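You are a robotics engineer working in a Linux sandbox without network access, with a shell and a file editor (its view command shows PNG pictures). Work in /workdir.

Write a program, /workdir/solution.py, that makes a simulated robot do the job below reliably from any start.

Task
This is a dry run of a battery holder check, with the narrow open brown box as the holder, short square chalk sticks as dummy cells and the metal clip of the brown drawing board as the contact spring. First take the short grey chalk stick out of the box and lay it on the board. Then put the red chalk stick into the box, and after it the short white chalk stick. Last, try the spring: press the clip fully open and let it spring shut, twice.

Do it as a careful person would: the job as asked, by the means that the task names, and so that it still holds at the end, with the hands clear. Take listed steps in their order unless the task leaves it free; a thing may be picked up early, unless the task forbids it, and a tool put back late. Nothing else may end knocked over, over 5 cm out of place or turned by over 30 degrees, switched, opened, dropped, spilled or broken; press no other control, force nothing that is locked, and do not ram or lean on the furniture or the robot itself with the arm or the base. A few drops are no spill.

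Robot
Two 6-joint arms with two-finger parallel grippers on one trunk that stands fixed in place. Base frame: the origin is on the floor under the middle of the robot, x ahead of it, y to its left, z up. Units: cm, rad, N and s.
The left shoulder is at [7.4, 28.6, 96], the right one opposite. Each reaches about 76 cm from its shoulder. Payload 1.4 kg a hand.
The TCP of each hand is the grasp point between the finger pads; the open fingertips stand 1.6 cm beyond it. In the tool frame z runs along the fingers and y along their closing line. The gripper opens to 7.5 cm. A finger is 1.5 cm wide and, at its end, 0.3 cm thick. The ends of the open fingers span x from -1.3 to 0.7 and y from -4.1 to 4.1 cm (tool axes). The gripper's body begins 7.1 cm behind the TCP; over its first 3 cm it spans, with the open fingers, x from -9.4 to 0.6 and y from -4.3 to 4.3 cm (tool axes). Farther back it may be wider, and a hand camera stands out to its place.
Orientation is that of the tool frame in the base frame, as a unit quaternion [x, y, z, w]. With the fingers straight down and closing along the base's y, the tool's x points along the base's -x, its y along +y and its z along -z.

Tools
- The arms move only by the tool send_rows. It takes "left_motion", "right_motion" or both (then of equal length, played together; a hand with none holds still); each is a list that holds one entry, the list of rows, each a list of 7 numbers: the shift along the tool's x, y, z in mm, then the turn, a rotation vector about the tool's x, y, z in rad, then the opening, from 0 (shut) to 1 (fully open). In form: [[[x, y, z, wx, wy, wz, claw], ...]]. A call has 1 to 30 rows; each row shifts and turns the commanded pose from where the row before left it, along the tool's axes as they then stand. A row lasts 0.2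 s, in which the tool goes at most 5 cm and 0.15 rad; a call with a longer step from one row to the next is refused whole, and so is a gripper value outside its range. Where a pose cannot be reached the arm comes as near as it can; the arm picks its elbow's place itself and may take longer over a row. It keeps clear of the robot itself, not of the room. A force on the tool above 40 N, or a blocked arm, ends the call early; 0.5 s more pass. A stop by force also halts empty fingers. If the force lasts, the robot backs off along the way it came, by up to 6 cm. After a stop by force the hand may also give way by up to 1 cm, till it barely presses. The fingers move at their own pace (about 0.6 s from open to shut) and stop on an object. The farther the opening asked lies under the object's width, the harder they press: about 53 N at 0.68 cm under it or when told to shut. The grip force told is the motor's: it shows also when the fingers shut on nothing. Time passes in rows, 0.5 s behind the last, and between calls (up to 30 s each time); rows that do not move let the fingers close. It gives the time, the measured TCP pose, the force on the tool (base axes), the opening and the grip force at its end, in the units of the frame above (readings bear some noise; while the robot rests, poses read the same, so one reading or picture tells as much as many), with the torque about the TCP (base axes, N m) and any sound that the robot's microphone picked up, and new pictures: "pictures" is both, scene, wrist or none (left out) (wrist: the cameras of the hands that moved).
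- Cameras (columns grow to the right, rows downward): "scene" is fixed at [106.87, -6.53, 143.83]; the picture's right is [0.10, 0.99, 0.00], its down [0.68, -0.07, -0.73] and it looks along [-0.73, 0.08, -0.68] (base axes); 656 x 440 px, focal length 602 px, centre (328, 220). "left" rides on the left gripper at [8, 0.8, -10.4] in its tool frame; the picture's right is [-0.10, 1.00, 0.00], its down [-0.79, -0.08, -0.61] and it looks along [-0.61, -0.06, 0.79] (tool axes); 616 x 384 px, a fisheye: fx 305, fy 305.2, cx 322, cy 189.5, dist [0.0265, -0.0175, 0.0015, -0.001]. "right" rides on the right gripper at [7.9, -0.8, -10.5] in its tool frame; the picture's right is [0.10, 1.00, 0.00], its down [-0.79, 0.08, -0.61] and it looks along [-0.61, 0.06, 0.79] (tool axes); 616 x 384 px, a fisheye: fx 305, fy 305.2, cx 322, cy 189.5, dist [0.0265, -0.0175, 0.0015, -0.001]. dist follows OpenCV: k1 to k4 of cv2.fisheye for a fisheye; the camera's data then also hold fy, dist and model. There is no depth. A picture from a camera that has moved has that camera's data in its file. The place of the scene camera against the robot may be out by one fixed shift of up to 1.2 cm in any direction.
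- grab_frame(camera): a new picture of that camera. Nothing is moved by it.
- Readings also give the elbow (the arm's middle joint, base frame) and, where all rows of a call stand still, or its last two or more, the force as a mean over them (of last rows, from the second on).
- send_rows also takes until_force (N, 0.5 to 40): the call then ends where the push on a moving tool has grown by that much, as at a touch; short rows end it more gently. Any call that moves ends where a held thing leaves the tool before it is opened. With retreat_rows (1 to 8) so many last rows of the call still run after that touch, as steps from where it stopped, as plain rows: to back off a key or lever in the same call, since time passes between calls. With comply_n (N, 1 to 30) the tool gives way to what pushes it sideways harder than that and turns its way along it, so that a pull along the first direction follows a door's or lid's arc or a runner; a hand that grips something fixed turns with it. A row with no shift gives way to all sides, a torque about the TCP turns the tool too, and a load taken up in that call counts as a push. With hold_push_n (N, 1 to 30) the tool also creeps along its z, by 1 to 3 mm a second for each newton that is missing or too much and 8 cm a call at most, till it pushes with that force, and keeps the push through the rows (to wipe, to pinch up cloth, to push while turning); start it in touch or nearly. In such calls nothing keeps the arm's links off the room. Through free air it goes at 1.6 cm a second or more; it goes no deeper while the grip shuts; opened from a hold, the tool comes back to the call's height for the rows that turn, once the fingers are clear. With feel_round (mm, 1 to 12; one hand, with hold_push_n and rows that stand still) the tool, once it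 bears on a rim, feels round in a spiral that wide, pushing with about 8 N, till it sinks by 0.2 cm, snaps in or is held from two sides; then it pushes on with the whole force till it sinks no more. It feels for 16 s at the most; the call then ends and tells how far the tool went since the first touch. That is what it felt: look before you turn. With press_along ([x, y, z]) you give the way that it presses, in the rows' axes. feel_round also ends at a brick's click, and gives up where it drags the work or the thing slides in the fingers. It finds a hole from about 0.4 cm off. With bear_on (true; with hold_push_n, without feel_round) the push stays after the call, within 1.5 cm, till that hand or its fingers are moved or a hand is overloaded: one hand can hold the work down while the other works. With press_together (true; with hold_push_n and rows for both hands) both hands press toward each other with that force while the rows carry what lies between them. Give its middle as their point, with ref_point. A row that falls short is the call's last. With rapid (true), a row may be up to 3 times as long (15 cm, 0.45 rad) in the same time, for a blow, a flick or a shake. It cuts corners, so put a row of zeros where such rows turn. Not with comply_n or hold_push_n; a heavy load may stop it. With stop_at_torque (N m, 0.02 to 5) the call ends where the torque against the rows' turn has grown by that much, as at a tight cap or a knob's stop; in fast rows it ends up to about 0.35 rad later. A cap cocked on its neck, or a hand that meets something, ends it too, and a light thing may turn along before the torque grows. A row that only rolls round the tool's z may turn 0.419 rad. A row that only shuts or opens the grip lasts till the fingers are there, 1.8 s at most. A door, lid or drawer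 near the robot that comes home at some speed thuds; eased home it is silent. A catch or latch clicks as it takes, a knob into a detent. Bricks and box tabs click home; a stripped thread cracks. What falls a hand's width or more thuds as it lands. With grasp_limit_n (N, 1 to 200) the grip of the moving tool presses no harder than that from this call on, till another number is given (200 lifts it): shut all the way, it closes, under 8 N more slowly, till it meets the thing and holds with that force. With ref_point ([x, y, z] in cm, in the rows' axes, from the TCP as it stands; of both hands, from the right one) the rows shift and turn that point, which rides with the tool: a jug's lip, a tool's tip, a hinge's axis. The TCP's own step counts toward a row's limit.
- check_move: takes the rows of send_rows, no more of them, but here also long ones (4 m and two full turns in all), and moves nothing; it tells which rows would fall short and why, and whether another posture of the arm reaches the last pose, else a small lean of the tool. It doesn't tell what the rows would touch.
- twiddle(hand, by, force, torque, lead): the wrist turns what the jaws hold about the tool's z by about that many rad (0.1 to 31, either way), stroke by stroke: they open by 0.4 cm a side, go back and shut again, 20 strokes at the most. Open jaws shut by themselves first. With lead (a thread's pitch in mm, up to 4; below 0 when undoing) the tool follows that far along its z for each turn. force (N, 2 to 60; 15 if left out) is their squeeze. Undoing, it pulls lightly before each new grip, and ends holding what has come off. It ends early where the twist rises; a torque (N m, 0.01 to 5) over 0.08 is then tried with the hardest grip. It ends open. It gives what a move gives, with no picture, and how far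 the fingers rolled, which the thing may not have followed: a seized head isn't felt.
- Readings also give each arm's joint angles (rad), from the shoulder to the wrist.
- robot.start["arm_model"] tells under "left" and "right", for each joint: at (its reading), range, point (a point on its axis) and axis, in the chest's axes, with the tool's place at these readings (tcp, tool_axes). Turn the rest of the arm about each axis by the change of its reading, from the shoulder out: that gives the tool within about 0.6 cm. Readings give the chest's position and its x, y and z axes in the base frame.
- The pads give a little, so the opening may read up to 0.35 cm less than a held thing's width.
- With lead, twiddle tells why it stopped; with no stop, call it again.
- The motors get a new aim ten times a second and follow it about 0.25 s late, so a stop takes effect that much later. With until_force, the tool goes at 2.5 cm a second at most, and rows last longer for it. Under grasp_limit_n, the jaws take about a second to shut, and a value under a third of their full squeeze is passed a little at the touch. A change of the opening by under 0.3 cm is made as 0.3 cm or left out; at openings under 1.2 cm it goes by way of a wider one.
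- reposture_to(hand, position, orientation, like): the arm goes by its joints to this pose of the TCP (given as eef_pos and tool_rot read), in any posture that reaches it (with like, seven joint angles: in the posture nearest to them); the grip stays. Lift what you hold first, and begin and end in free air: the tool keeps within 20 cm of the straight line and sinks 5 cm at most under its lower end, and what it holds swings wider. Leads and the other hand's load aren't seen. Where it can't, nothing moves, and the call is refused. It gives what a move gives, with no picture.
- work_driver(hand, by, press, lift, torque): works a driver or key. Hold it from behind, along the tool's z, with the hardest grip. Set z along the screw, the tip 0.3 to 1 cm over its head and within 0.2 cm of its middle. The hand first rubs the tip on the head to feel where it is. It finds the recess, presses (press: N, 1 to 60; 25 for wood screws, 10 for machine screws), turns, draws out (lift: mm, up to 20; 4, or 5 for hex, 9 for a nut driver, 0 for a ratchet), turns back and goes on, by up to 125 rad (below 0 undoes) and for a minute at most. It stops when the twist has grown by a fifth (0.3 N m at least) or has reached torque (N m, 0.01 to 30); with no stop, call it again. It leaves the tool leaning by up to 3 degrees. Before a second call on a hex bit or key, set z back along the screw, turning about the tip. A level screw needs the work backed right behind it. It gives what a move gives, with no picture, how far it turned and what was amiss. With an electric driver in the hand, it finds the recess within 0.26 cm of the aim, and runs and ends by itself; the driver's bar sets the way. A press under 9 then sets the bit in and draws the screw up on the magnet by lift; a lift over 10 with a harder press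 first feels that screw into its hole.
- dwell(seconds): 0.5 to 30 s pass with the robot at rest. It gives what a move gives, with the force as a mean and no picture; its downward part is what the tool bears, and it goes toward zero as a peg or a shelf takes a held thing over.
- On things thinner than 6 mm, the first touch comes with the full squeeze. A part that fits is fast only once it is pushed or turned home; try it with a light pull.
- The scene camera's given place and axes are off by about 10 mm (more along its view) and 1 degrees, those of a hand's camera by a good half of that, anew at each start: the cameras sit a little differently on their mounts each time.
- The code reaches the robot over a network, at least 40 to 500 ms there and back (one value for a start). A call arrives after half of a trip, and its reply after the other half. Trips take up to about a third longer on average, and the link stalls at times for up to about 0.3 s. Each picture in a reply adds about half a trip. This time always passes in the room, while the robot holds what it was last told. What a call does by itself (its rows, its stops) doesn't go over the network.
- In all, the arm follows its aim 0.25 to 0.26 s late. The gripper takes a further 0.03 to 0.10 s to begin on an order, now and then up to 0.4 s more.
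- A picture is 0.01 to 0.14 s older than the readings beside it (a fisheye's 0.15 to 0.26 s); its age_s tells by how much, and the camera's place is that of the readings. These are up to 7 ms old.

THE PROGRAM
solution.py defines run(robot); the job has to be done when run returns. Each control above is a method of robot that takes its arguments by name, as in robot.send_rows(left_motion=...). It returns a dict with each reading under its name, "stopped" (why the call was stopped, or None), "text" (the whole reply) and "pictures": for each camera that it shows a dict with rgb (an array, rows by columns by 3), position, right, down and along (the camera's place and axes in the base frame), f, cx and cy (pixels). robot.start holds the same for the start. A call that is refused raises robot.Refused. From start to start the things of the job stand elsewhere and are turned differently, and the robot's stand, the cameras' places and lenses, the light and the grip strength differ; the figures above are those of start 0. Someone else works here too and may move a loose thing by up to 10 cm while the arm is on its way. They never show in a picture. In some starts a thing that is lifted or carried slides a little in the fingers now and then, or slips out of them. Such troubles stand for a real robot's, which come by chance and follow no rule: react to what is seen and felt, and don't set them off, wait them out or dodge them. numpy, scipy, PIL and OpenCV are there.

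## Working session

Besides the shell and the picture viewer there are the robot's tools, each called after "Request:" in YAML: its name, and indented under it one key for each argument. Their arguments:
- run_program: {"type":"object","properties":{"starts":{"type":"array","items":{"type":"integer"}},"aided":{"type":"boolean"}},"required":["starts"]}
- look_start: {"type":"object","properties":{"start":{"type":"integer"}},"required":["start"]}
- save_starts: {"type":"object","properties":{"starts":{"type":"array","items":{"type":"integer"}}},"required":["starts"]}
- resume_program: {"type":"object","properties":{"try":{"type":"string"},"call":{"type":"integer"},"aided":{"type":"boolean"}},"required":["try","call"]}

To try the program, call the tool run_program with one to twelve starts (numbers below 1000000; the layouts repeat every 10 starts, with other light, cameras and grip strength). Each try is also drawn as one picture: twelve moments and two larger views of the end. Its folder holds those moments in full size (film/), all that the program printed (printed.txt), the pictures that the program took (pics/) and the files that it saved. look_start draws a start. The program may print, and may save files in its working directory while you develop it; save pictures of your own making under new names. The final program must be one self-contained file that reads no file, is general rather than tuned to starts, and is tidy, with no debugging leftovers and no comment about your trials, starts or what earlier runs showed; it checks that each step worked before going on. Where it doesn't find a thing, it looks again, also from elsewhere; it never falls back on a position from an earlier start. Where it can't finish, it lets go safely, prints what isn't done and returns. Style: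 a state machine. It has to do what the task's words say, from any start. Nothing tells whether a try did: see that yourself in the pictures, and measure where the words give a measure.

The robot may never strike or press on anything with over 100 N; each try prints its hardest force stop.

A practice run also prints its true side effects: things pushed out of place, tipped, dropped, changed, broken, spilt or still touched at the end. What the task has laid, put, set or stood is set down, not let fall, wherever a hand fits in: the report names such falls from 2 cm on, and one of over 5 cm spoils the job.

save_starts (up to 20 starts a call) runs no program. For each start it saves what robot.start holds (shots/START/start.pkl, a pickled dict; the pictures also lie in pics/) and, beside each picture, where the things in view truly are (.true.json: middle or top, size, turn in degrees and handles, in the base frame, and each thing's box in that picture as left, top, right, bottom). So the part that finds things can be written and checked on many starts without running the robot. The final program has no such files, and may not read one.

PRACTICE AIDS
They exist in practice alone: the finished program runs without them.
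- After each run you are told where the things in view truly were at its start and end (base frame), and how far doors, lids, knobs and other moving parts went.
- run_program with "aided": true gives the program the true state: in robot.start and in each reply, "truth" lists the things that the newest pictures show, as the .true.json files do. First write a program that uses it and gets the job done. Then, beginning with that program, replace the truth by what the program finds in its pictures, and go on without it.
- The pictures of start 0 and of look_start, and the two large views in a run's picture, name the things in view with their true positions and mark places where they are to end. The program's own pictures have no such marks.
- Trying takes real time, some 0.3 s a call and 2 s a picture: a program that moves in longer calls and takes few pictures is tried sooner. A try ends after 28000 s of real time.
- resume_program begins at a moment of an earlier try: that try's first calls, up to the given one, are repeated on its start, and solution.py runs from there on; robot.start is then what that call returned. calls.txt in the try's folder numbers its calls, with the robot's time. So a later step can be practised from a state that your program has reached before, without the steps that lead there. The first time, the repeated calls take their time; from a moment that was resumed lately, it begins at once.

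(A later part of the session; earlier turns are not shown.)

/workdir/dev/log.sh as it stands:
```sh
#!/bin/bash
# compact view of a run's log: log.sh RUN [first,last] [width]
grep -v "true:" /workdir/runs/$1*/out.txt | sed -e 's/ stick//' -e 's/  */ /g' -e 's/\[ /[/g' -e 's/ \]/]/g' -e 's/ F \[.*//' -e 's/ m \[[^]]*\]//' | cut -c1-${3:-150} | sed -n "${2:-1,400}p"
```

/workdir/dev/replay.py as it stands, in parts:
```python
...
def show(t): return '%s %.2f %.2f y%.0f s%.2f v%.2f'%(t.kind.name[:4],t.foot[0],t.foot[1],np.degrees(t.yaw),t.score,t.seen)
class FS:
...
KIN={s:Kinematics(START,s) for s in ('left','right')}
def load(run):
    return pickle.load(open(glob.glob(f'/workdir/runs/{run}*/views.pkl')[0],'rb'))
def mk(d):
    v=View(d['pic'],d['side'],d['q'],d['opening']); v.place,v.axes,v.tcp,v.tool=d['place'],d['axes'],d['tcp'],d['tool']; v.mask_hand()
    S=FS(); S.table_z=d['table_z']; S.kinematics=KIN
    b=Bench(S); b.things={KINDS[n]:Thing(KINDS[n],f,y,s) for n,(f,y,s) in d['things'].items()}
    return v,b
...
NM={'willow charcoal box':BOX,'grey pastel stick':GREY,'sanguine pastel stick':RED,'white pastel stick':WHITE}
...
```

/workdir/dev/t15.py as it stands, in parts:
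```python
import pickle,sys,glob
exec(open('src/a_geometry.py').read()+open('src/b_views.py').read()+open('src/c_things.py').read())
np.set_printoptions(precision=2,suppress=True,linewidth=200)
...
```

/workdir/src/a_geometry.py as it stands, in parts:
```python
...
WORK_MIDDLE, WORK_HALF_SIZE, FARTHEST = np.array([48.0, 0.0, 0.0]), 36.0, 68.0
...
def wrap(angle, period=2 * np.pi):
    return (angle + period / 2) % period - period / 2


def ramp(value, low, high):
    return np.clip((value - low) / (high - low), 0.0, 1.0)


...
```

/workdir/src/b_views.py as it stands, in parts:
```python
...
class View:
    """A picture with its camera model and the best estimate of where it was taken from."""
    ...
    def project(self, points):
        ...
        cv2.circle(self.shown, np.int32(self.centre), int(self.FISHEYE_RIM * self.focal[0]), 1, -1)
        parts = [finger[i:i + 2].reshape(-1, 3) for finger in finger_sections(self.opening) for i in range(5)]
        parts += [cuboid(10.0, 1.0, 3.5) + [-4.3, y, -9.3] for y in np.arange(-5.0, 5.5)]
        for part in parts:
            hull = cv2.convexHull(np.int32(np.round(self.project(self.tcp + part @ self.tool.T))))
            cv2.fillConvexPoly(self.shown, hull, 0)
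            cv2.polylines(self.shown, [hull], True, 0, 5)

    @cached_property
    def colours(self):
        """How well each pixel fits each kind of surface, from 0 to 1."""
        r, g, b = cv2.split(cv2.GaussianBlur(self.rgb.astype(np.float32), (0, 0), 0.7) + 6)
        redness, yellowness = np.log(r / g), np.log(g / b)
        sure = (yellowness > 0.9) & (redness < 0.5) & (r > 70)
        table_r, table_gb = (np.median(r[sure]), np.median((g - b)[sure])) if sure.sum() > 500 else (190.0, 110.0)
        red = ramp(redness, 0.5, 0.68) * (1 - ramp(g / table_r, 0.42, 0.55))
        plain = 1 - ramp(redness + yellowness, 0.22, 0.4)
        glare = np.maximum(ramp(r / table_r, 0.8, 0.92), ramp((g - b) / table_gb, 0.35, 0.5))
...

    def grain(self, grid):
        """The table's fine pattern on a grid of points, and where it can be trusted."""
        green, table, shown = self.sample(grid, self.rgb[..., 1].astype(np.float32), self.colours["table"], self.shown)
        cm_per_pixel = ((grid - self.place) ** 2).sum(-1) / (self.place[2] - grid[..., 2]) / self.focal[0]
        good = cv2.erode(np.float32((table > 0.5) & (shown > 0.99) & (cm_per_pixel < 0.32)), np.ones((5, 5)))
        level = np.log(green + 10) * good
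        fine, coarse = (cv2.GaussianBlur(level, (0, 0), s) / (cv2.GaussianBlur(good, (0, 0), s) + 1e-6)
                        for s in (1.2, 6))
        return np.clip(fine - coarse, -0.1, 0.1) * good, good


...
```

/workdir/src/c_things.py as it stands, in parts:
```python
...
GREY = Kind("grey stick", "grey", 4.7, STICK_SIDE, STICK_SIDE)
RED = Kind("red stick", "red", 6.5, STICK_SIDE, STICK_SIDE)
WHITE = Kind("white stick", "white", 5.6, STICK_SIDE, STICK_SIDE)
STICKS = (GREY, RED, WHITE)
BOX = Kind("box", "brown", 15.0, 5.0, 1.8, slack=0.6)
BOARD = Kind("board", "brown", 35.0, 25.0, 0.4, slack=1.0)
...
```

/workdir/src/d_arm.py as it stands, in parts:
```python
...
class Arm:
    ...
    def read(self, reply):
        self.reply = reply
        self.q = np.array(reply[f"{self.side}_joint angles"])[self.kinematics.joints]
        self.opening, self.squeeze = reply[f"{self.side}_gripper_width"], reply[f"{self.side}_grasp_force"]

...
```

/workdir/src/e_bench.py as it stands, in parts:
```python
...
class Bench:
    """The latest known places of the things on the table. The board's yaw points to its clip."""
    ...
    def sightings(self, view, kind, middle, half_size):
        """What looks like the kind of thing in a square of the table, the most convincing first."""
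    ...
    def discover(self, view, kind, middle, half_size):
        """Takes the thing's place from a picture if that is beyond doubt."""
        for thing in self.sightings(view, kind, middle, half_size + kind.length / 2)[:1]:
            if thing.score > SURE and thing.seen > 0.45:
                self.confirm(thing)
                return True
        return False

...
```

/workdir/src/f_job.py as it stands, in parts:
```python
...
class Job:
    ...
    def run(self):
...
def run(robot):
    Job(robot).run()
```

```bash
cd /workdir; cat > dev/w2.py <<'EOF'
# benchmark of finding things in the saved scene pictures
exec(open('/workdir/dev/replay.py').read())
from multiprocessing import Pool
NM['drawing board']=BOARD
def one(n):
    st=pickle.load(open(f'shots/{n}/start.pkl','rb'))
    T={NM[t['name']]:t for t in json.load(open(f'shots/{n}/pics/000_scene.true.json'))['things'] if 'centre' in t and t['name'] in NM}
    v=View(st['pictures']['scene']); S=FS(); S.table_z=76; S.kinematics=KIN; b=Bench(S); out=[]
    for k in (BOARD,BOX,*STICKS):
        L=b.sightings(v,k,WORK_MIDDLE,WORK_HALF_SIZE+k.length/2)
        ok=b.discover(v,k,WORK_MIDDLE,WORK_HALF_SIZE)
        if k not in T: out.append((np.nan,max([t.score for t in L],default=0) if 0 else 0)); continue
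        good=[t.score for t in L if np.linalg.norm(t.foot[:2]-T[k]['centre'][:2])<4.5]; bad=[t.score for t in L if np.linalg.norm(t.foot[:2]-T[k]['centre'][:2])>=4.5]
        out.append((max(good,default=0),max(bad,default=0)))
    return out
N=list(range(20))+[33]+list(range(100,159))
with Pool(2) as p: R=np.array(p.map(one,N))
for j,k in enumerate((BOARD,BOX,*STICKS)):
    g,bad=R[:,j].T; print(k.name,'n',np.isfinite(g).sum(),'pct',np.nanpercentile(g,[5,25,50]),'weak',[(n,round(x,2)) for n,x in zip(N,g.tolist()) if x<0.7],'false',[(n,round(x,2)) for n,x in zip(N,bad.tolist()) if x>0.55])
EOF
time python dev/w2.py
python - <<'EOF'
p='src/b_views.py'; s=open(p).read()
old=s[s.index("    @cached_property\n    def colours"):s.index("    def grain")]
new='''    def balanced(self):
        """The picture's red, green and blue, smoothed and freed of the cast that its neutral parts show."""
        rgb = cv2.GaussianBlur(self.rgb.astype(np.float32), (0, 0), 0.7) + 6
        lit = rgb[(rgb[..., 1] > 70) & (rgb.max(2) < 250)]
        tints, cast = np.log(lit / lit[:, 1:2]), np.float32([0.03, 0.0, -0.05])
        for width in (0.25, 0.12):
            neutral = np.abs(tints - cast).sum(1) < width
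            if neutral.sum() > 500:
                cast = np.median(tints[neutral], axis=0)
        return cv2.split(rgb * np.exp(-cast))

    @cached_property
    def colours(self):
        """How well each pixel fits each kind of surface, from 0 to 1."""
        r, g, b = self.balanced()
        redness, yellowness = np.log(r / g), np.log(g / b)
        sure = (yellowness > 0.85) & (redness < 0.47) & (r > 70)
        table_r, table_gb = (np.median(r[sure]), np.median((g - b)[sure])) if sure.sum() > 500 else (185.0, 110.0)
        red = ramp(redness, 0.47, 0.65) * (1 - ramp(g / table_r, 0.43, 0.57))
        plain = 1 - ramp(redness + yellowness, 0.14, 0.32)
        glare = np.maximum(ramp(r / table_r, 0.8, 0.92), ramp((g - b) / table_gb, 0.33, 0.48))
        wood, light = (1 - red) * (1 - plain), b / table_r
        return {"table": wood * np.maximum(ramp(yellowness, 0.55, 0.85), glare),
                "brown": wood * (1 - ramp(yellowness, 0.4, 1.1)) * (1 - glare),
                "red": red,
                "metal": plain,
                "white": plain * ramp(light, 0.54, 0.75),
                "grey": plain * ramp(light, 0.16, 0.27) * (1 - ramp(light, 0.92, 1.08))}

'''
open(p,'w').write(s.replace(old,new))
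EOF
python dev/w2.py
```

```text
board n 80 pct [0.52 0.94 1.  ] weak [(33, 0.6), (114, 0.0), (116, 0.66), (126, 0.46), (127, 0.52), (141, 0.49), (154, 0.5)] false [(114, 0.91)]
box n 67 pct [0.6  0.95 0.98] weak [(33, 0.36), (101, 0.57), (110, 0.0), (114, 0.0), (123, 0.68)] false [(114, 0.97)]
grey stick n 80 pct [0.   0.88 0.96] weak [(33, 0.0), (101, 0.0), (105, 0.37), (106, 0.0), (110, 0.0), (114, 0.0), (117, 0.0), (118, 0.67), (120, 0.0), (137, 0.0), (148, 0.62)] false [(6, 0.77), (7, 0.66), (14, 0.67), (19, 0.57), (33, 0.58), (104, 0.85), (105, 0.62), (114, 0.99), (119, 0.68), (122, 0.61), (124, 0.63), (125, 0.63), (126, 0.68), (129, 0.75), (133, 0.66), (134, 0.6), (136, 0.61), (144, 0.77), (146, 0.62), (149, 0.65), (151, 0.56), (154, 0.61)]
red stick n 80 pct [0.   0.73 0.86] weak [(4, 0.65), (11, 0.64), (33, 0.0), (101, 0.38), (105, 0.69), (106, 0.0), (110, 0.0), (111, 0.66), (114, 0.0), (116, 0.0), (117, 0.0), (123, 0.7), (125, 0.67), (126, 0.39), (129, 0.6), (132, 0.0), (137, 0.47), (156, 0.63)] false [(106, 0.57), (114, 0.92)]
white stick n 80 pct [0.65 0.8  0.9 ] weak [(8, 0.69), (104, 0.66), (114, 0.0), (124, 0.69), (128, 0.65), (131, 0.66), (138, 0.39), (148, 0.62), (158, 0.62)] false [(8, 0.56), (15, 0.99), (114, 0.8), (128, 0.73)]
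board n 80 pct [0.52 0.95 1.  ] weak [(33, 0.64), (114, 0.0), (116, 0.66), (126, 0.46), (127, 0.52), (141, 0.48), (154, 0.48)] false [(114, 0.96)]
box n 67 pct [0.78 0.96 0.99] weak [(33, 0.66), (114, 0.0)] false [(114, 0.96)]
grey stick n 80 pct [0.84 0.96 0.99] weak [(114, 0.0)] false [(6, 0.88), (14, 0.71), (19, 0.6), (110, 0.72), (114, 0.98), (119, 0.68), (122, 0.59), (124, 0.7), (125, 0.71), (126, 0.68), (129, 0.75), (131, 0.72), (134, 0.6), (135, 0.58), (136, 0.73), (144, 0.74), (146, 0.56), (149, 0.72), (151, 0.58), (154, 0.66)]
red stick n 80 pct [0.   0.77 0.86] weak [(101, 0.61), (106, 0.0), (109, 0.67), (114, 0.0), (116, 0.0), (117, 0.0), (118, 0.68), (126, 0.39), (129, 0.67), (131, 0.64), (132, 0.0), (150, 0.65), (157, 0.69)] false [(106, 0.66), (114, 0.84)]
white stick n 80 pct [0.64 0.8  0.91] weak [(8, 0.69), (114, 0.0), (128, 0.61), (138, 0.54), (148, 0.64), (158, 0.61)] false [(8, 0.56), (114, 0.73), (128, 0.76)]
real	0m59.174s
user	1m54.621s
sys	0m2.457s
```

```bash
cd /workdir; cat > dev/w3.py <<'EOF'
exec(open('/workdir/dev/replay.py').read())
NM['drawing board']=BOARD
k={'box':BOX,'board':BOARD,'grey':GREY,'red':RED,'white':WHITE}[sys.argv[1]]; cols=[]
for n in sys.argv[2:]:
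    st=pickle.load(open(f'shots/{n}/start.pkl','rb'))
    T={NM[t['name']]:t for t in json.load(open(f'shots/{n}/pics/000_scene.true.json'))['things'] if 'centre' in t and t['name'] in NM}
    v=View(st['pictures']['scene']); l,t,r,b=T[k]['box']; x,y=(l+r)//2,(t+b)//2; h=35 if k in STICKS else 140
    print(n,v.place,'px off',v.project(np.array(T[k]['centre']))-[x,y])
    crop=lambda a:cv2.resize(cv2.getRectSubPix(a,(2*h,2*h),(x,y)),(210,210),interpolation=cv2.INTER_NEAREST)
    cols.append(np.vstack([crop(v.rgb),crop(np.uint8(np.dstack([v.colours[k.colour]*255]*3)))]))
cv2.imwrite('tmp/a.png',np.hstack(cols)[...,::-1])
EOF
python dev/w3.py red 106 116 117 132 126 114; python - <<'EOF'
exec(open('/workdir/dev/replay.py').read())
o=[]
for n in list(range(20))+[33]+list(range(100,159)):
    st=pickle.load(open(f'shots/{n}/start.pkl','rb')); v=View(st['pictures']['scene'])
    t=[t for t in json.load(open(f'shots/{n}/pics/000_scene.true.json'))['things'] if t['name']=='grey pastel stick'][0]
    l,tt,r,b=t['box']; px=np.array([(l+r)/2,(tt+b)/2]); ray=v.axes@np.r_[(px-v.centre)/v.focal,1]; p=v.place+ray*(76.5-v.place[2])/ray[2]
    o.append(np.linalg.norm(p[:2]-t['centre'][:2]))
print(np.sort(o).round(1))
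EOF
```

```text
106 [ 92.47  76.77 166.15] px off [  4.27 -11.69]
116 [ 61.05  70.5  187.78] px off [ 2.66 -5.06]
117 [ 96.98  40.51 185.29] px off [-18.19   4.65]
132 [  3.5  -72.34 190.25] px off [ 3.82 -6.52]
126 [ 92.08 -34.47 155.29] px off [ 8.86 -3.29]
114 [ 85.64 -55.42 192.4 ] px off [16.17 12.23]
[0.  0.1 0.2 0.3 0.4 0.4 0.5 0.5 0.7 0.8 0.8 0.8 0.8 0.9 0.9 1.  1.  1.  1.  1.1 1.1 1.1 1.1 1.2 1.2 1.2 1.2 1.3 1.3 1.3 1.3 1.4 1.4 1.4 1.4 1.4 1.4 1.5 1.5 1.6 1.6 1.6 1.6 1.6 1.6 1.7 1.7 1.7 1.7 1.8 1.8 1.9 1.9 1.9
 2.  2.  2.  2.  2.  2.1 2.1 2.2 2.2 2.2 2.3 2.4 2.7 2.8 2.8 3.  3.  3.  3.3 3.5 3.7 3.9 4.  4.3 4.3 4.9]
```

View /workdir/tmp/a.png

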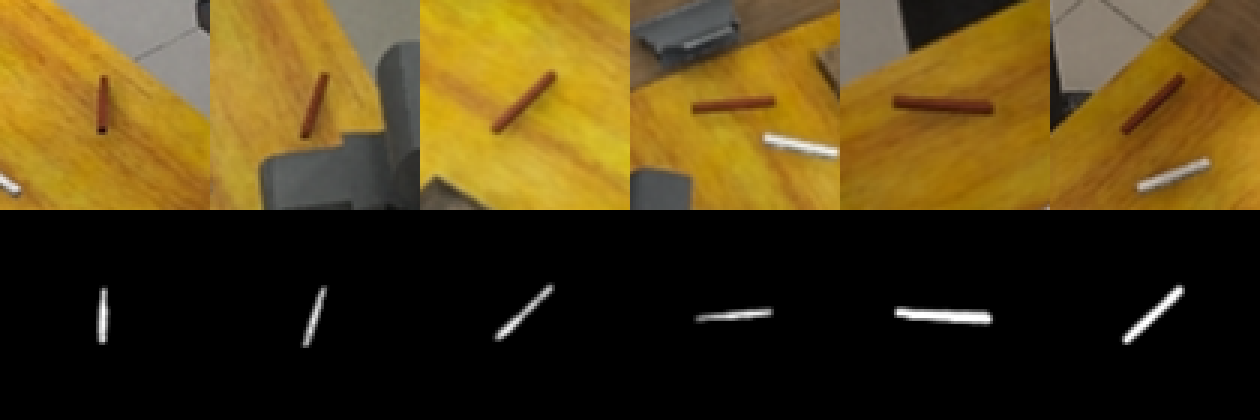

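```bash
cd /workdir; cat > dev/w4.py <<'EOF'
# benchmark on recorded wrist views: true and false sightings of the sticks
exec(open('/workdir/dev/replay.py').read())
from multiprocessing import Pool
import os
def one(run):
    V=load(run); out=[]
    for i in range(3,len(V)):
        if V[i]['side']!='right' or not V[i]['truth']: continue
        v,b=mk(V[i]); T={NM[t['name']]:t for t in V[i]['truth'] if t['name'] in NM}
        for j,k in enumerate(STICKS):
            if V[i]['held']==k.name: continue
            L=b.sightings(v,k,np.r_[v.tcp[:2],0],18)
            if k not in T: continue
            c=np.array(T[k]['centre'][:2]); near=np.linalg.norm(c-v.tcp[:2])
            good=[t for t in L if np.linalg.norm(t.foot[:2]-c)<2.2]; bad=[t for t in L if np.linalg.norm(t.foot[:2]-c)>=2.2 and t.seen>0.45]
            g=good[0] if good else None
            out.append((run[:3]+run[9:],i,j,near,g.score if g else 0,np.degrees(wrap(g.yaw-np.radians(T[k]['yaw']),np.pi)) if g else np.nan,bad[0].score if bad else 0,show(bad[0]) if bad else ''))
    return out
runs=[r for r in sorted(os.listdir('runs')) if any(r.startswith(a) for a in sys.argv[1:])]
with Pool(2) as p: R=sum(p.map(one,runs),[])
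for j,k in enumerate(STICKS):
    Z=[r for r in R if r[2]==j]; N=[r for r in Z if r[3]<5]
    print(k.name,len(Z),'near',len(N),'score pct',np.percentile([r[4] for r in N],[2,10,50]),'yaw err',np.nanpercentile([abs(r[5]) for r in N],[50,90,99]))
    print('   weak',[(r[0],r[1],round(float(r[4]),2)) for r in N if r[4]<0.7]); print('   false',[(r[0],r[1],r[7]) for r in Z if r[6]>0.55])
EOF
time python dev/w4.py 036 038
sed -i 's|red = ramp(redness, 0.47, 0.65) \* (1 - ramp(g / table_r, 0.43, 0.57))|red = ramp(redness, 0.41, 0.58) * (1 - ramp(g / table_r, 0.47, 0.62))|' src/b_views.py; python dev/w2.py | grep red;  python dev/w4.py 036 038 | grep -A2 ^red
```

```text
grey stick 192 near 33 score pct [0.99 1.   1.  ] yaw err [0.49 1.51 1.76]
   weak []
   false [('03616', 17, 'grey 52.35 -8.72 y88 s0.59 v0.50'), ('03617', 16, 'grey 58.77 -10.00 y90 s0.81 v0.55'), ('03619', 16, 'grey 58.81 -9.92 y83 s0.87 v0.56'), ('03831', 15, 'grey 54.10 -16.78 y143 s0.65 v0.52'), ('03831', 16, 'grey 59.17 -16.40 y92 s1.00 v0.60'), ('03831', 17, 'grey 58.94 -9.75 y82 s0.63 v0.68'), ('03832', 16, 'grey 58.18 -3.18 y86 s0.98 v0.68'), ('03845', 17, 'grey 58.96 -8.49 y85 s0.76 v0.66'), ('03846', 12, 'grey 70.77 -23.24 y20 s0.63 v0.65'), ('03846', 17, 'grey 52.65 -9.19 y92 s0.77 v0.57'), ('03847', 16, 'grey 59.34 -8.74 y87 s0.91 v0.59'), ('03859', 17, 'grey 58.43 -7.66 y87 s0.94 v0.60')]
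red stick 196 near 38 score pct [0.76 0.91 0.95] yaw err [0.45 0.91 6.7 ]
   weak [('03831', 16, 0.49)]
   false [('03845', 4, 'red  53.16 -7.15 y-3 s0.61 v0.82')]
white stick 193 near 48 score pct [0.   0.4  0.97] yaw err [ 0.62  9.45 14.02]
   weak [('03831', 19, 0.41), ('03831', 20, 0.44), ('03831', 21, 0.0), ('03831', 22, 0.38), ('03831', 23, 0.36), ('03831', 24, 0.0), ('03831', 26, 0.41), ('03831', 27, 0.45), ('03831', 28, 0.0)]
   false []
red stick n 80 pct [0.68 0.84 0.91] weak [(106, 0.0), (114, 0.0), (116, 0.58), (129, 0.69), (132, 0.36)] false [(106, 0.8), (114, 0.96), (142, 0.78)]
red stick 196 near 38 score pct [0.82 0.94 0.97] yaw err [0.5  0.98 6.71]
   weak [('03831', 16, 0.52)]
   false [('03845', 4, 'red  52.92 -7.13 y-2 s0.60 v0.81')]
real	0m27.586s
user	0m51.632s
sys	0m1.430s
```

```bash
cd /workdir; python - <<'EOF'
exec(open('/workdir/dev/replay.py').read())
V=load('038_start31'); cols=[]
for i in (17,18,19,21,25):
    v,b=mk(V[i]); print(i,[ (t['name'][:5],t['centre'],t['yaw'],t['tilt']) for t in V[i]['truth'] if t['name'][:4] in('whit','will')])
    s=np.s_[40:300,190:450]
    cols.append(np.vstack([v.rgb[s],np.uint8(np.dstack([v.colours[k] for k in ('brown','grey','white')])*255*(0.4+0.6*v.shown[...,None]))[s]]))
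cv2.imwrite('tmp/a.png',np.hstack(cols)[...,::-1])
EOF
dev/log.sh 038_start31 1,200 300 | sed -n '/^review/,/^find_clip/p' | sed -e 's/| boar[^|]*//' -e 's/| grey[^|]*//' -e 's/ tz [0-9.]*//' | cut -c1-190 | head -40
```

```text
17 [('white', [57.9, -11.0, 79.8], -89.0, 18), ('willo', [57.8, -14.0, 76.9], -91.0, 0)]
18 [('white', [58.1, -9.6, 80.0], -86.0, 21), ('willo', [57.8, -14.0, 76.9], -91.0, 0)]
19 [('white', [58.4, -9.2, 77.3], -86.0, 18), ('willo', [57.8, -13.9, 76.9], -91.0, 0)]
21 [('white', [58.4, -9.2, 77.3], -86.0, 18), ('willo', [57.8, -13.9, 76.9], -91.0, 0)]
25 [('white', [58.4, -9.2, 77.3], -86.0, 18), ('willo', [57.8, -13.9, 76.9], -91.0, 0)]
review white t210 tip [57.09 -7.98 7.45] w 7.5 0.1 hpr [-36.17 0. 0.]
 review boar 44.8 12.4 y-87 s1.00 v0.59 box 58.5 -14.6 y90 s1.00 v1.00 grey 45.1 9.3 y45 s0.98 v1.00 red 58.7 -17.8 y89 s0.72 v1.00 whit 59.8 -10.0 y77 s1.00 v0.95 5
choose_step white t215 tip [25.05 -40.03 21.35] w 7.5 0.1 hpr [0. 0. 0.]
find_stick white t215 tip [25.05 -40.03 21.35] w 7.5 0.1 hpr [0. 0. 0.]
 look#26 t221 [57.5 -10.53 7.74] err [0.34 0.43 0.73] | box 58.4 -14.6 y89 s0.85 v0.80 | red 58.7 -17.7 y89 s0.96 v1.00 | whit 59.8 -10.0 y77 s1.00 v0.95
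 look#27 t232 [55.86 -10.95 7.27] err [0.21 0.05 0.27] | box 58.4 -14.6 y90 s0.89 v1.00 | red 58.7 -17.7 y89 s0.94 v1.00
 look#28 t237 [58.85 -12.68 6.52] err [-0.34 0.03 -0.5] | box 58.4 -14.7 y89 s0.62 v0.71 | red 58.7 -17.7 y89 s0.99 v0.50
align_with_stick white t237 tip [58.85 -12.68 6.52] w 7.5 0.1 hpr [77.71 0. 0.]
 look#29 t241 [59.73 -9.67 5.48] err [0.47 -0.28 0.89] | box 58.5 -14.6 y90 s0.86 v0.56 | red 58.7 -17.7 y89 s0.99 v0.50 | whit 59.1 -9.5 y92 s1.00 v0.93
grasp white t241 tip [59.73 -9.67 5.48] w 1.56 0.1 hpr [90.17 13.75 -17.19]
lift white t251 tip [59.08 -9.65 0.52] w 0.69 3.6 hpr [92.03 13.75 -17.19]
 !! Setback('stopped in row 4 (right hand): the held thing left the tool; the commanded pose is now the measured one')
recover white t252 tip [58.83 -9.66 2.37] w 0.63 0.7 hpr [92.03 13.75 -17.19]
 look#30 t254 [58.82 -9.69 3.79] err [-0.01 -0.03 -0.22] | box 58.5 -14.6 y90 s1.00 v0.51 | red 58.7 -17.7 y89 s0.99 v0.50 | whit 59.1 -9.5 y92 s1.00 v0.93
 hold whit 58.7 -10.6 y94 s1.00 v0.47 [-0.91 0.11 0.] 0.0 0.5
choose_step white t257 tip [58.9 -9.75 7.45] w 1.23 0.1 hpr [92.03 13.75 -17.19]
find_stick white t257 tip [58.9 -9.75 7.45] w 1.23 0.1 hpr [92.03 13.75 -17.19]
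 look#31 t262 [56.19 -10.28 6.82] err [-0.02 0.41 -0.18] | box 58.5 -14.6 y90 s1.00 v0.97 | red 58.7 -17.7 y89 s0.94 v1.00 | whit 60.0 -10.2 y94 s0.99 v1.00
choose_step white t262 tip [56.19 -10.28 6.82] w 7.5 0.2 hpr [21.03 0. 0.]
find_clip white t262 tip [56.19 -10.28 6.82] w 7.5 0.2 hpr [21.03 0. 0.]
review white t330 tip [45.59 -4.76 5.01] w 0.0 41.7 hpr [-87.54 10.31 3.44]
 review boar 44.7 12.3 y-87 s1.00 v0.59 box 58.3 -14.6 y89 s1.00 v1.00 grey 44.9 9.3 y45 s0.98 v1.00 red 58.7 -17.4 y89 s0.88 v1.00 whit 59.8 -10.2 y94 s1.00 v0.90 2
choose_step white t336 tip [25.02 39.86 21.31] w 7.5 0.1 hpr [0. 0. 0.]
find_stick white t336 tip [25.02 39.86 21.31] w 7.5 0.1 hpr [0. 0. 0.]
 look#39 t342 [57.32 -11.41 6.87] err [0.16 -0.21 -0.14] | box 58.2 -14.6 y88 s1.00 v0.86 | red 58.5 -17.7 y89 s0.97 v1.00 | whit 59.8 -10.3 y94 s0.89 v1.00
choose_step white t342 tip [57.32 -11.41 6.87] w 7.5 0.1 hpr [20.17 0. 0.]
finish white t342 tip [57.32 -11.41 6.87] w 7.5 0.1 hpr [20.17 0. 0.]
```

View /workdir/tmp/a.png

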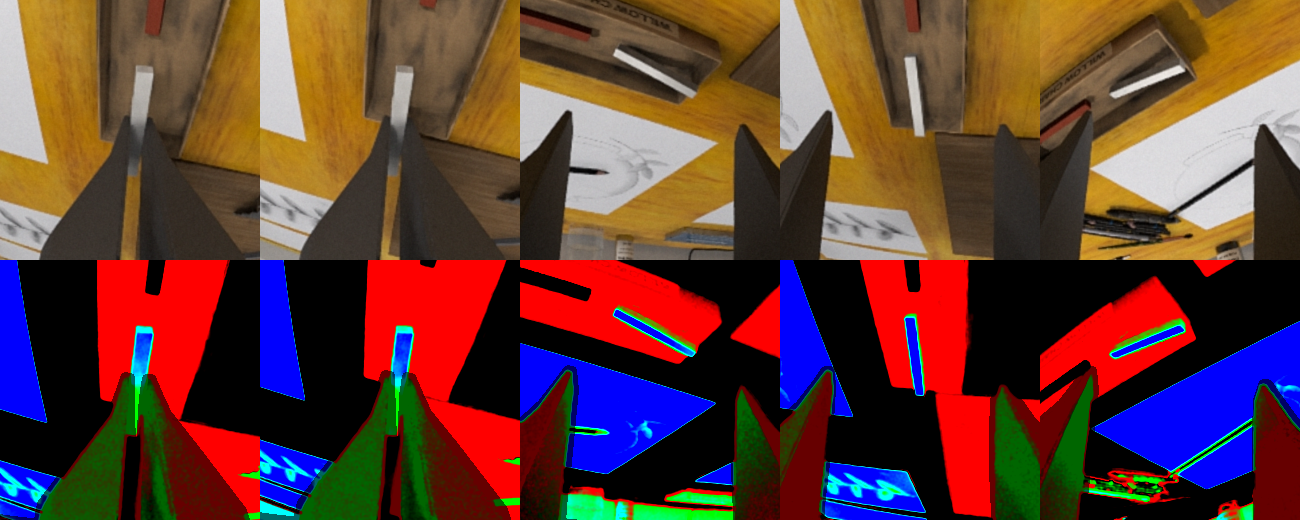

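```bash
cd /workdir && ls && ls src dev && wc -l src/*.py && cat src/a_geometry.py
```

```text
dev
out.txt
pics
runs
shots
solution.py
src
start0
tmp
dev:
ba.py
base.py
brief.sh
build.sh
cam.py
debug.py
e1.py
e2.py
gt.py
kin.py
log.sh
replay.py
sheet.py
steps.py
t1.py
t10.py
t11.py
t12.py
t13.py
t14.py
t15.py
t2.py
t3.py
t4.py
t5.py
t6.py
t7.py
t8.py
t9.py
v1.py
v2.py
v3.py
v4.py
v5.py
v6.py
v7.py
v8.py
w1.py
w2.py
w3.py
w4.py
x3.py
x4.py
x5.py
x6.py
x7.py
xbase.py

src:
a_geometry.py
b_views.py
c_things.py
d_arm.py
e_bench.py
f_job.py
  145 src/a_geometry.py
  312 src/b_views.py
  178 src/c_things.py
  236 src/d_arm.py
  196 src/e_bench.py
  315 src/f_job.py
 1382 total
"""Dry run of a battery holder check with three chalk sticks, a box and a drawing board's clip.

The arms' readings are some degrees off, so every wrist picture is matched to the grain of the
table, which calibrates the arms and cameras as the job goes on. Things are found by colour and
outline, and the fingers are steered to them by sight. Lengths are in cm, angles in rad.
"""
import itertools
from contextlib import suppress
from dataclasses import dataclass, replace
from functools import cached_property

import cv2
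import numpy as np
from scipy.spatial.transform import Rotation

UP = np.array([0.0, 0.0, 1.0])
FINGERS_DOWN = np.diag([-1.0, 1.0, -1.0])
TABLE_GUESS = 76.0
ROW_TIME = 0.2

# The hand, in its tool frame.
FULL_OPENING = 7.5
TIP = np.array([0.1, 0.0, 1.6])
FINGER_APEX = np.array([0.6, 0.15, 1.6])
FINGER_FRONT = 0.65
FINGER_SECTIONS = [(1.6, -0.4, 0.3), (0.65, -1.45, 0.45), (-0.9, -2.6, 0.75), (-2.6, -3.5, 1.45),
                   (-5.2, -5.1, 2.55), (-6.2, -9.4, 2.55)]  # z, rear x, thickness

# The way of working.
SURE, LIKELY = 0.6, 0.35  # scores of a thing's match with a picture
WORK_MIDDLE, WORK_HALF_SIZE, FARTHEST = np.array([48.0, 0.0, 0.0]), 36.0, 68.0
LOW_HOVER, OVER_CLIP, HIGH_HOVER = 4.0, 5.2, 7.0  # heights of the fingertips over the table
LOOKING_RADII = (25.0, 56.0)  # how near to its shoulder and how far from it a hand goes for a look
LOOSE_OPENING = 1.25
PINCH_OPENINGS = np.linspace(0.64, 0.612, 16)  # any narrower, and the gripper may use its full force
PINCH_FORCE, HOLD_FORCE = 1.7, 0.7
TOUCH_FORCE = 4.5
PRESS_FORCES = np.arange(8.0, 37.0, 3.0)
CALIBRATION_VIEWS = [((-5, 2, 0), 15, 0.0), ((0, -2, 0), 11, -0.9), ((3, 2, 0), 8, 0.7),
                     ((-3, 8, 0), 12, 0.3), ((0, 12, 0), 9, -0.4), ((-6, 4, 0), 17, -0.3)]  # shift, height, turn


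# ---------------------------------------------------------------------------------- geometry

def turn(vector):
    """Rotation matrix of a rotation vector."""
    return cv2.Rodrigues(np.asarray(vector, float))[0]


def turn_vector(matrix):
    return cv2.Rodrigues(np.ascontiguousarray(matrix, float))[0].ravel()


def unit(angle):
    return np.array([np.cos(angle), np.sin(angle), 0.0])


def wrap(angle, period=2 * np.pi):
    return (angle + period / 2) % period - period / 2


def ramp(value, low, high):
    return np.clip((value - low) / (high - low), 0.0, 1.0)


def skew(vectors):
    return np.cross(np.eye(3), vectors[..., None, :])


def attitude(heading, pitch=0.0, roll=0.0):
    """Tool axes that close across `heading`, pitched along that line and rolled about it."""
    return turn(heading * UP) @ turn([roll, 0, 0]) @ turn([0, -pitch, 0]) @ FINGERS_DOWN


def cuboid(length, width, height):
    return np.array(list(itertools.product((-length / 2, length / 2), (-width / 2, width / 2), (0.0, height))))


def finger_sections(opening):
    """Corners of the fingers' cross-sections in the tool frame: [finger, section, corner, xyz]."""
    return np.array([[[(x, side * (opening / 2 + y), z) for x in (rear, FINGER_FRONT) for y in (0, thickness)]
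                      for z, rear, thickness in FINGER_SECTIONS] for side in (-1, 1)])


class Kinematics:
    """One arm's joint model, in the base frame."""

    MIN_ELBOW = 0.6
    JOINT_MARGIN = 0.05

    def __init__(self, start, side):
        model = start["arm_model"][side]
        chest, origin = np.array(start["chest axes"], float).T, np.array(start["chest position"], float)
        self.joints = [i for i, axis in enumerate(model["axis"]) if np.any(axis)]
        self.rest = np.array(model["at"])[self.joints]
        self.low, self.high = (np.array(model["range"])[self.joints] + [self.JOINT_MARGIN, -self.JOINT_MARGIN]).T
        self.low[2] = self.MIN_ELBOW
        self.points = np.array(model["point"])[self.joints] @ chest.T + origin
        self.axes = np.array(model["axis"])[self.joints] @ chest.T
        self.axes /= np.linalg.norm(self.axes, axis=1, keepdims=True)
        self.tcp = chest @ model["tcp"] + origin
        self.tool = nearest_rotation(chest @ np.array(model["tool_axes"]).T)

    def chain(self, q):
        """TCP, tool axes, and each joint's axis and point."""
        rotation, shift, axes, points = np.eye(3), np.zeros(3), [], []
        for axis, point, angle in zip(self.axes, self.points, q - self.rest):
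            axes.append(rotation @ axis)
            points.append(rotation @ point + shift)
            rotation = rotation @ turn(axis * angle)
            shift = points[-1] - rotation @ point
        return rotation @ self.tcp + shift, rotation @ self.tool, np.array(axes), np.array(points)

    def forward(self, q):
        return self.chain(q)[:2]

    def inverse(self, tcp, tool, q, offsets):
        """Joint readings that bring the tool to a pose, given the readings' offsets; None if out of reach."""
        last = np.inf
        for _ in range(40):
            at, rotation, axes, points = self.chain(q + offsets)
            error = np.r_[tcp - at, 20 * turn_vector(tool @ rotation.T)]
            size = np.linalg.norm(error)
            if size < 0.01:
                return q
            if abs(last - size) < 0.01 * size:
                break
            last = size
            jacobian = np.vstack([np.cross(axes, at - points).T, 20 * axes.T])
            step = np.linalg.solve(jacobian.T @ jacobian + 0.05 * np.eye(6), jacobian.T @ error)
            q = np.clip(q + step * min(1.0, 0.6 / np.abs(step).max()), self.low, self.high)
        return None

    def bearing(self, point):
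        return np.arctan2(point[1] - self.points[0, 1], point[0] - self.points[0, 0])

    def radius(self, point):
        return np.linalg.norm((point - self.points[0])[:2])


def nearest_rotation(matrix):
    u, _, vt = np.linalg.svd(matrix)
    return u @ vt
```

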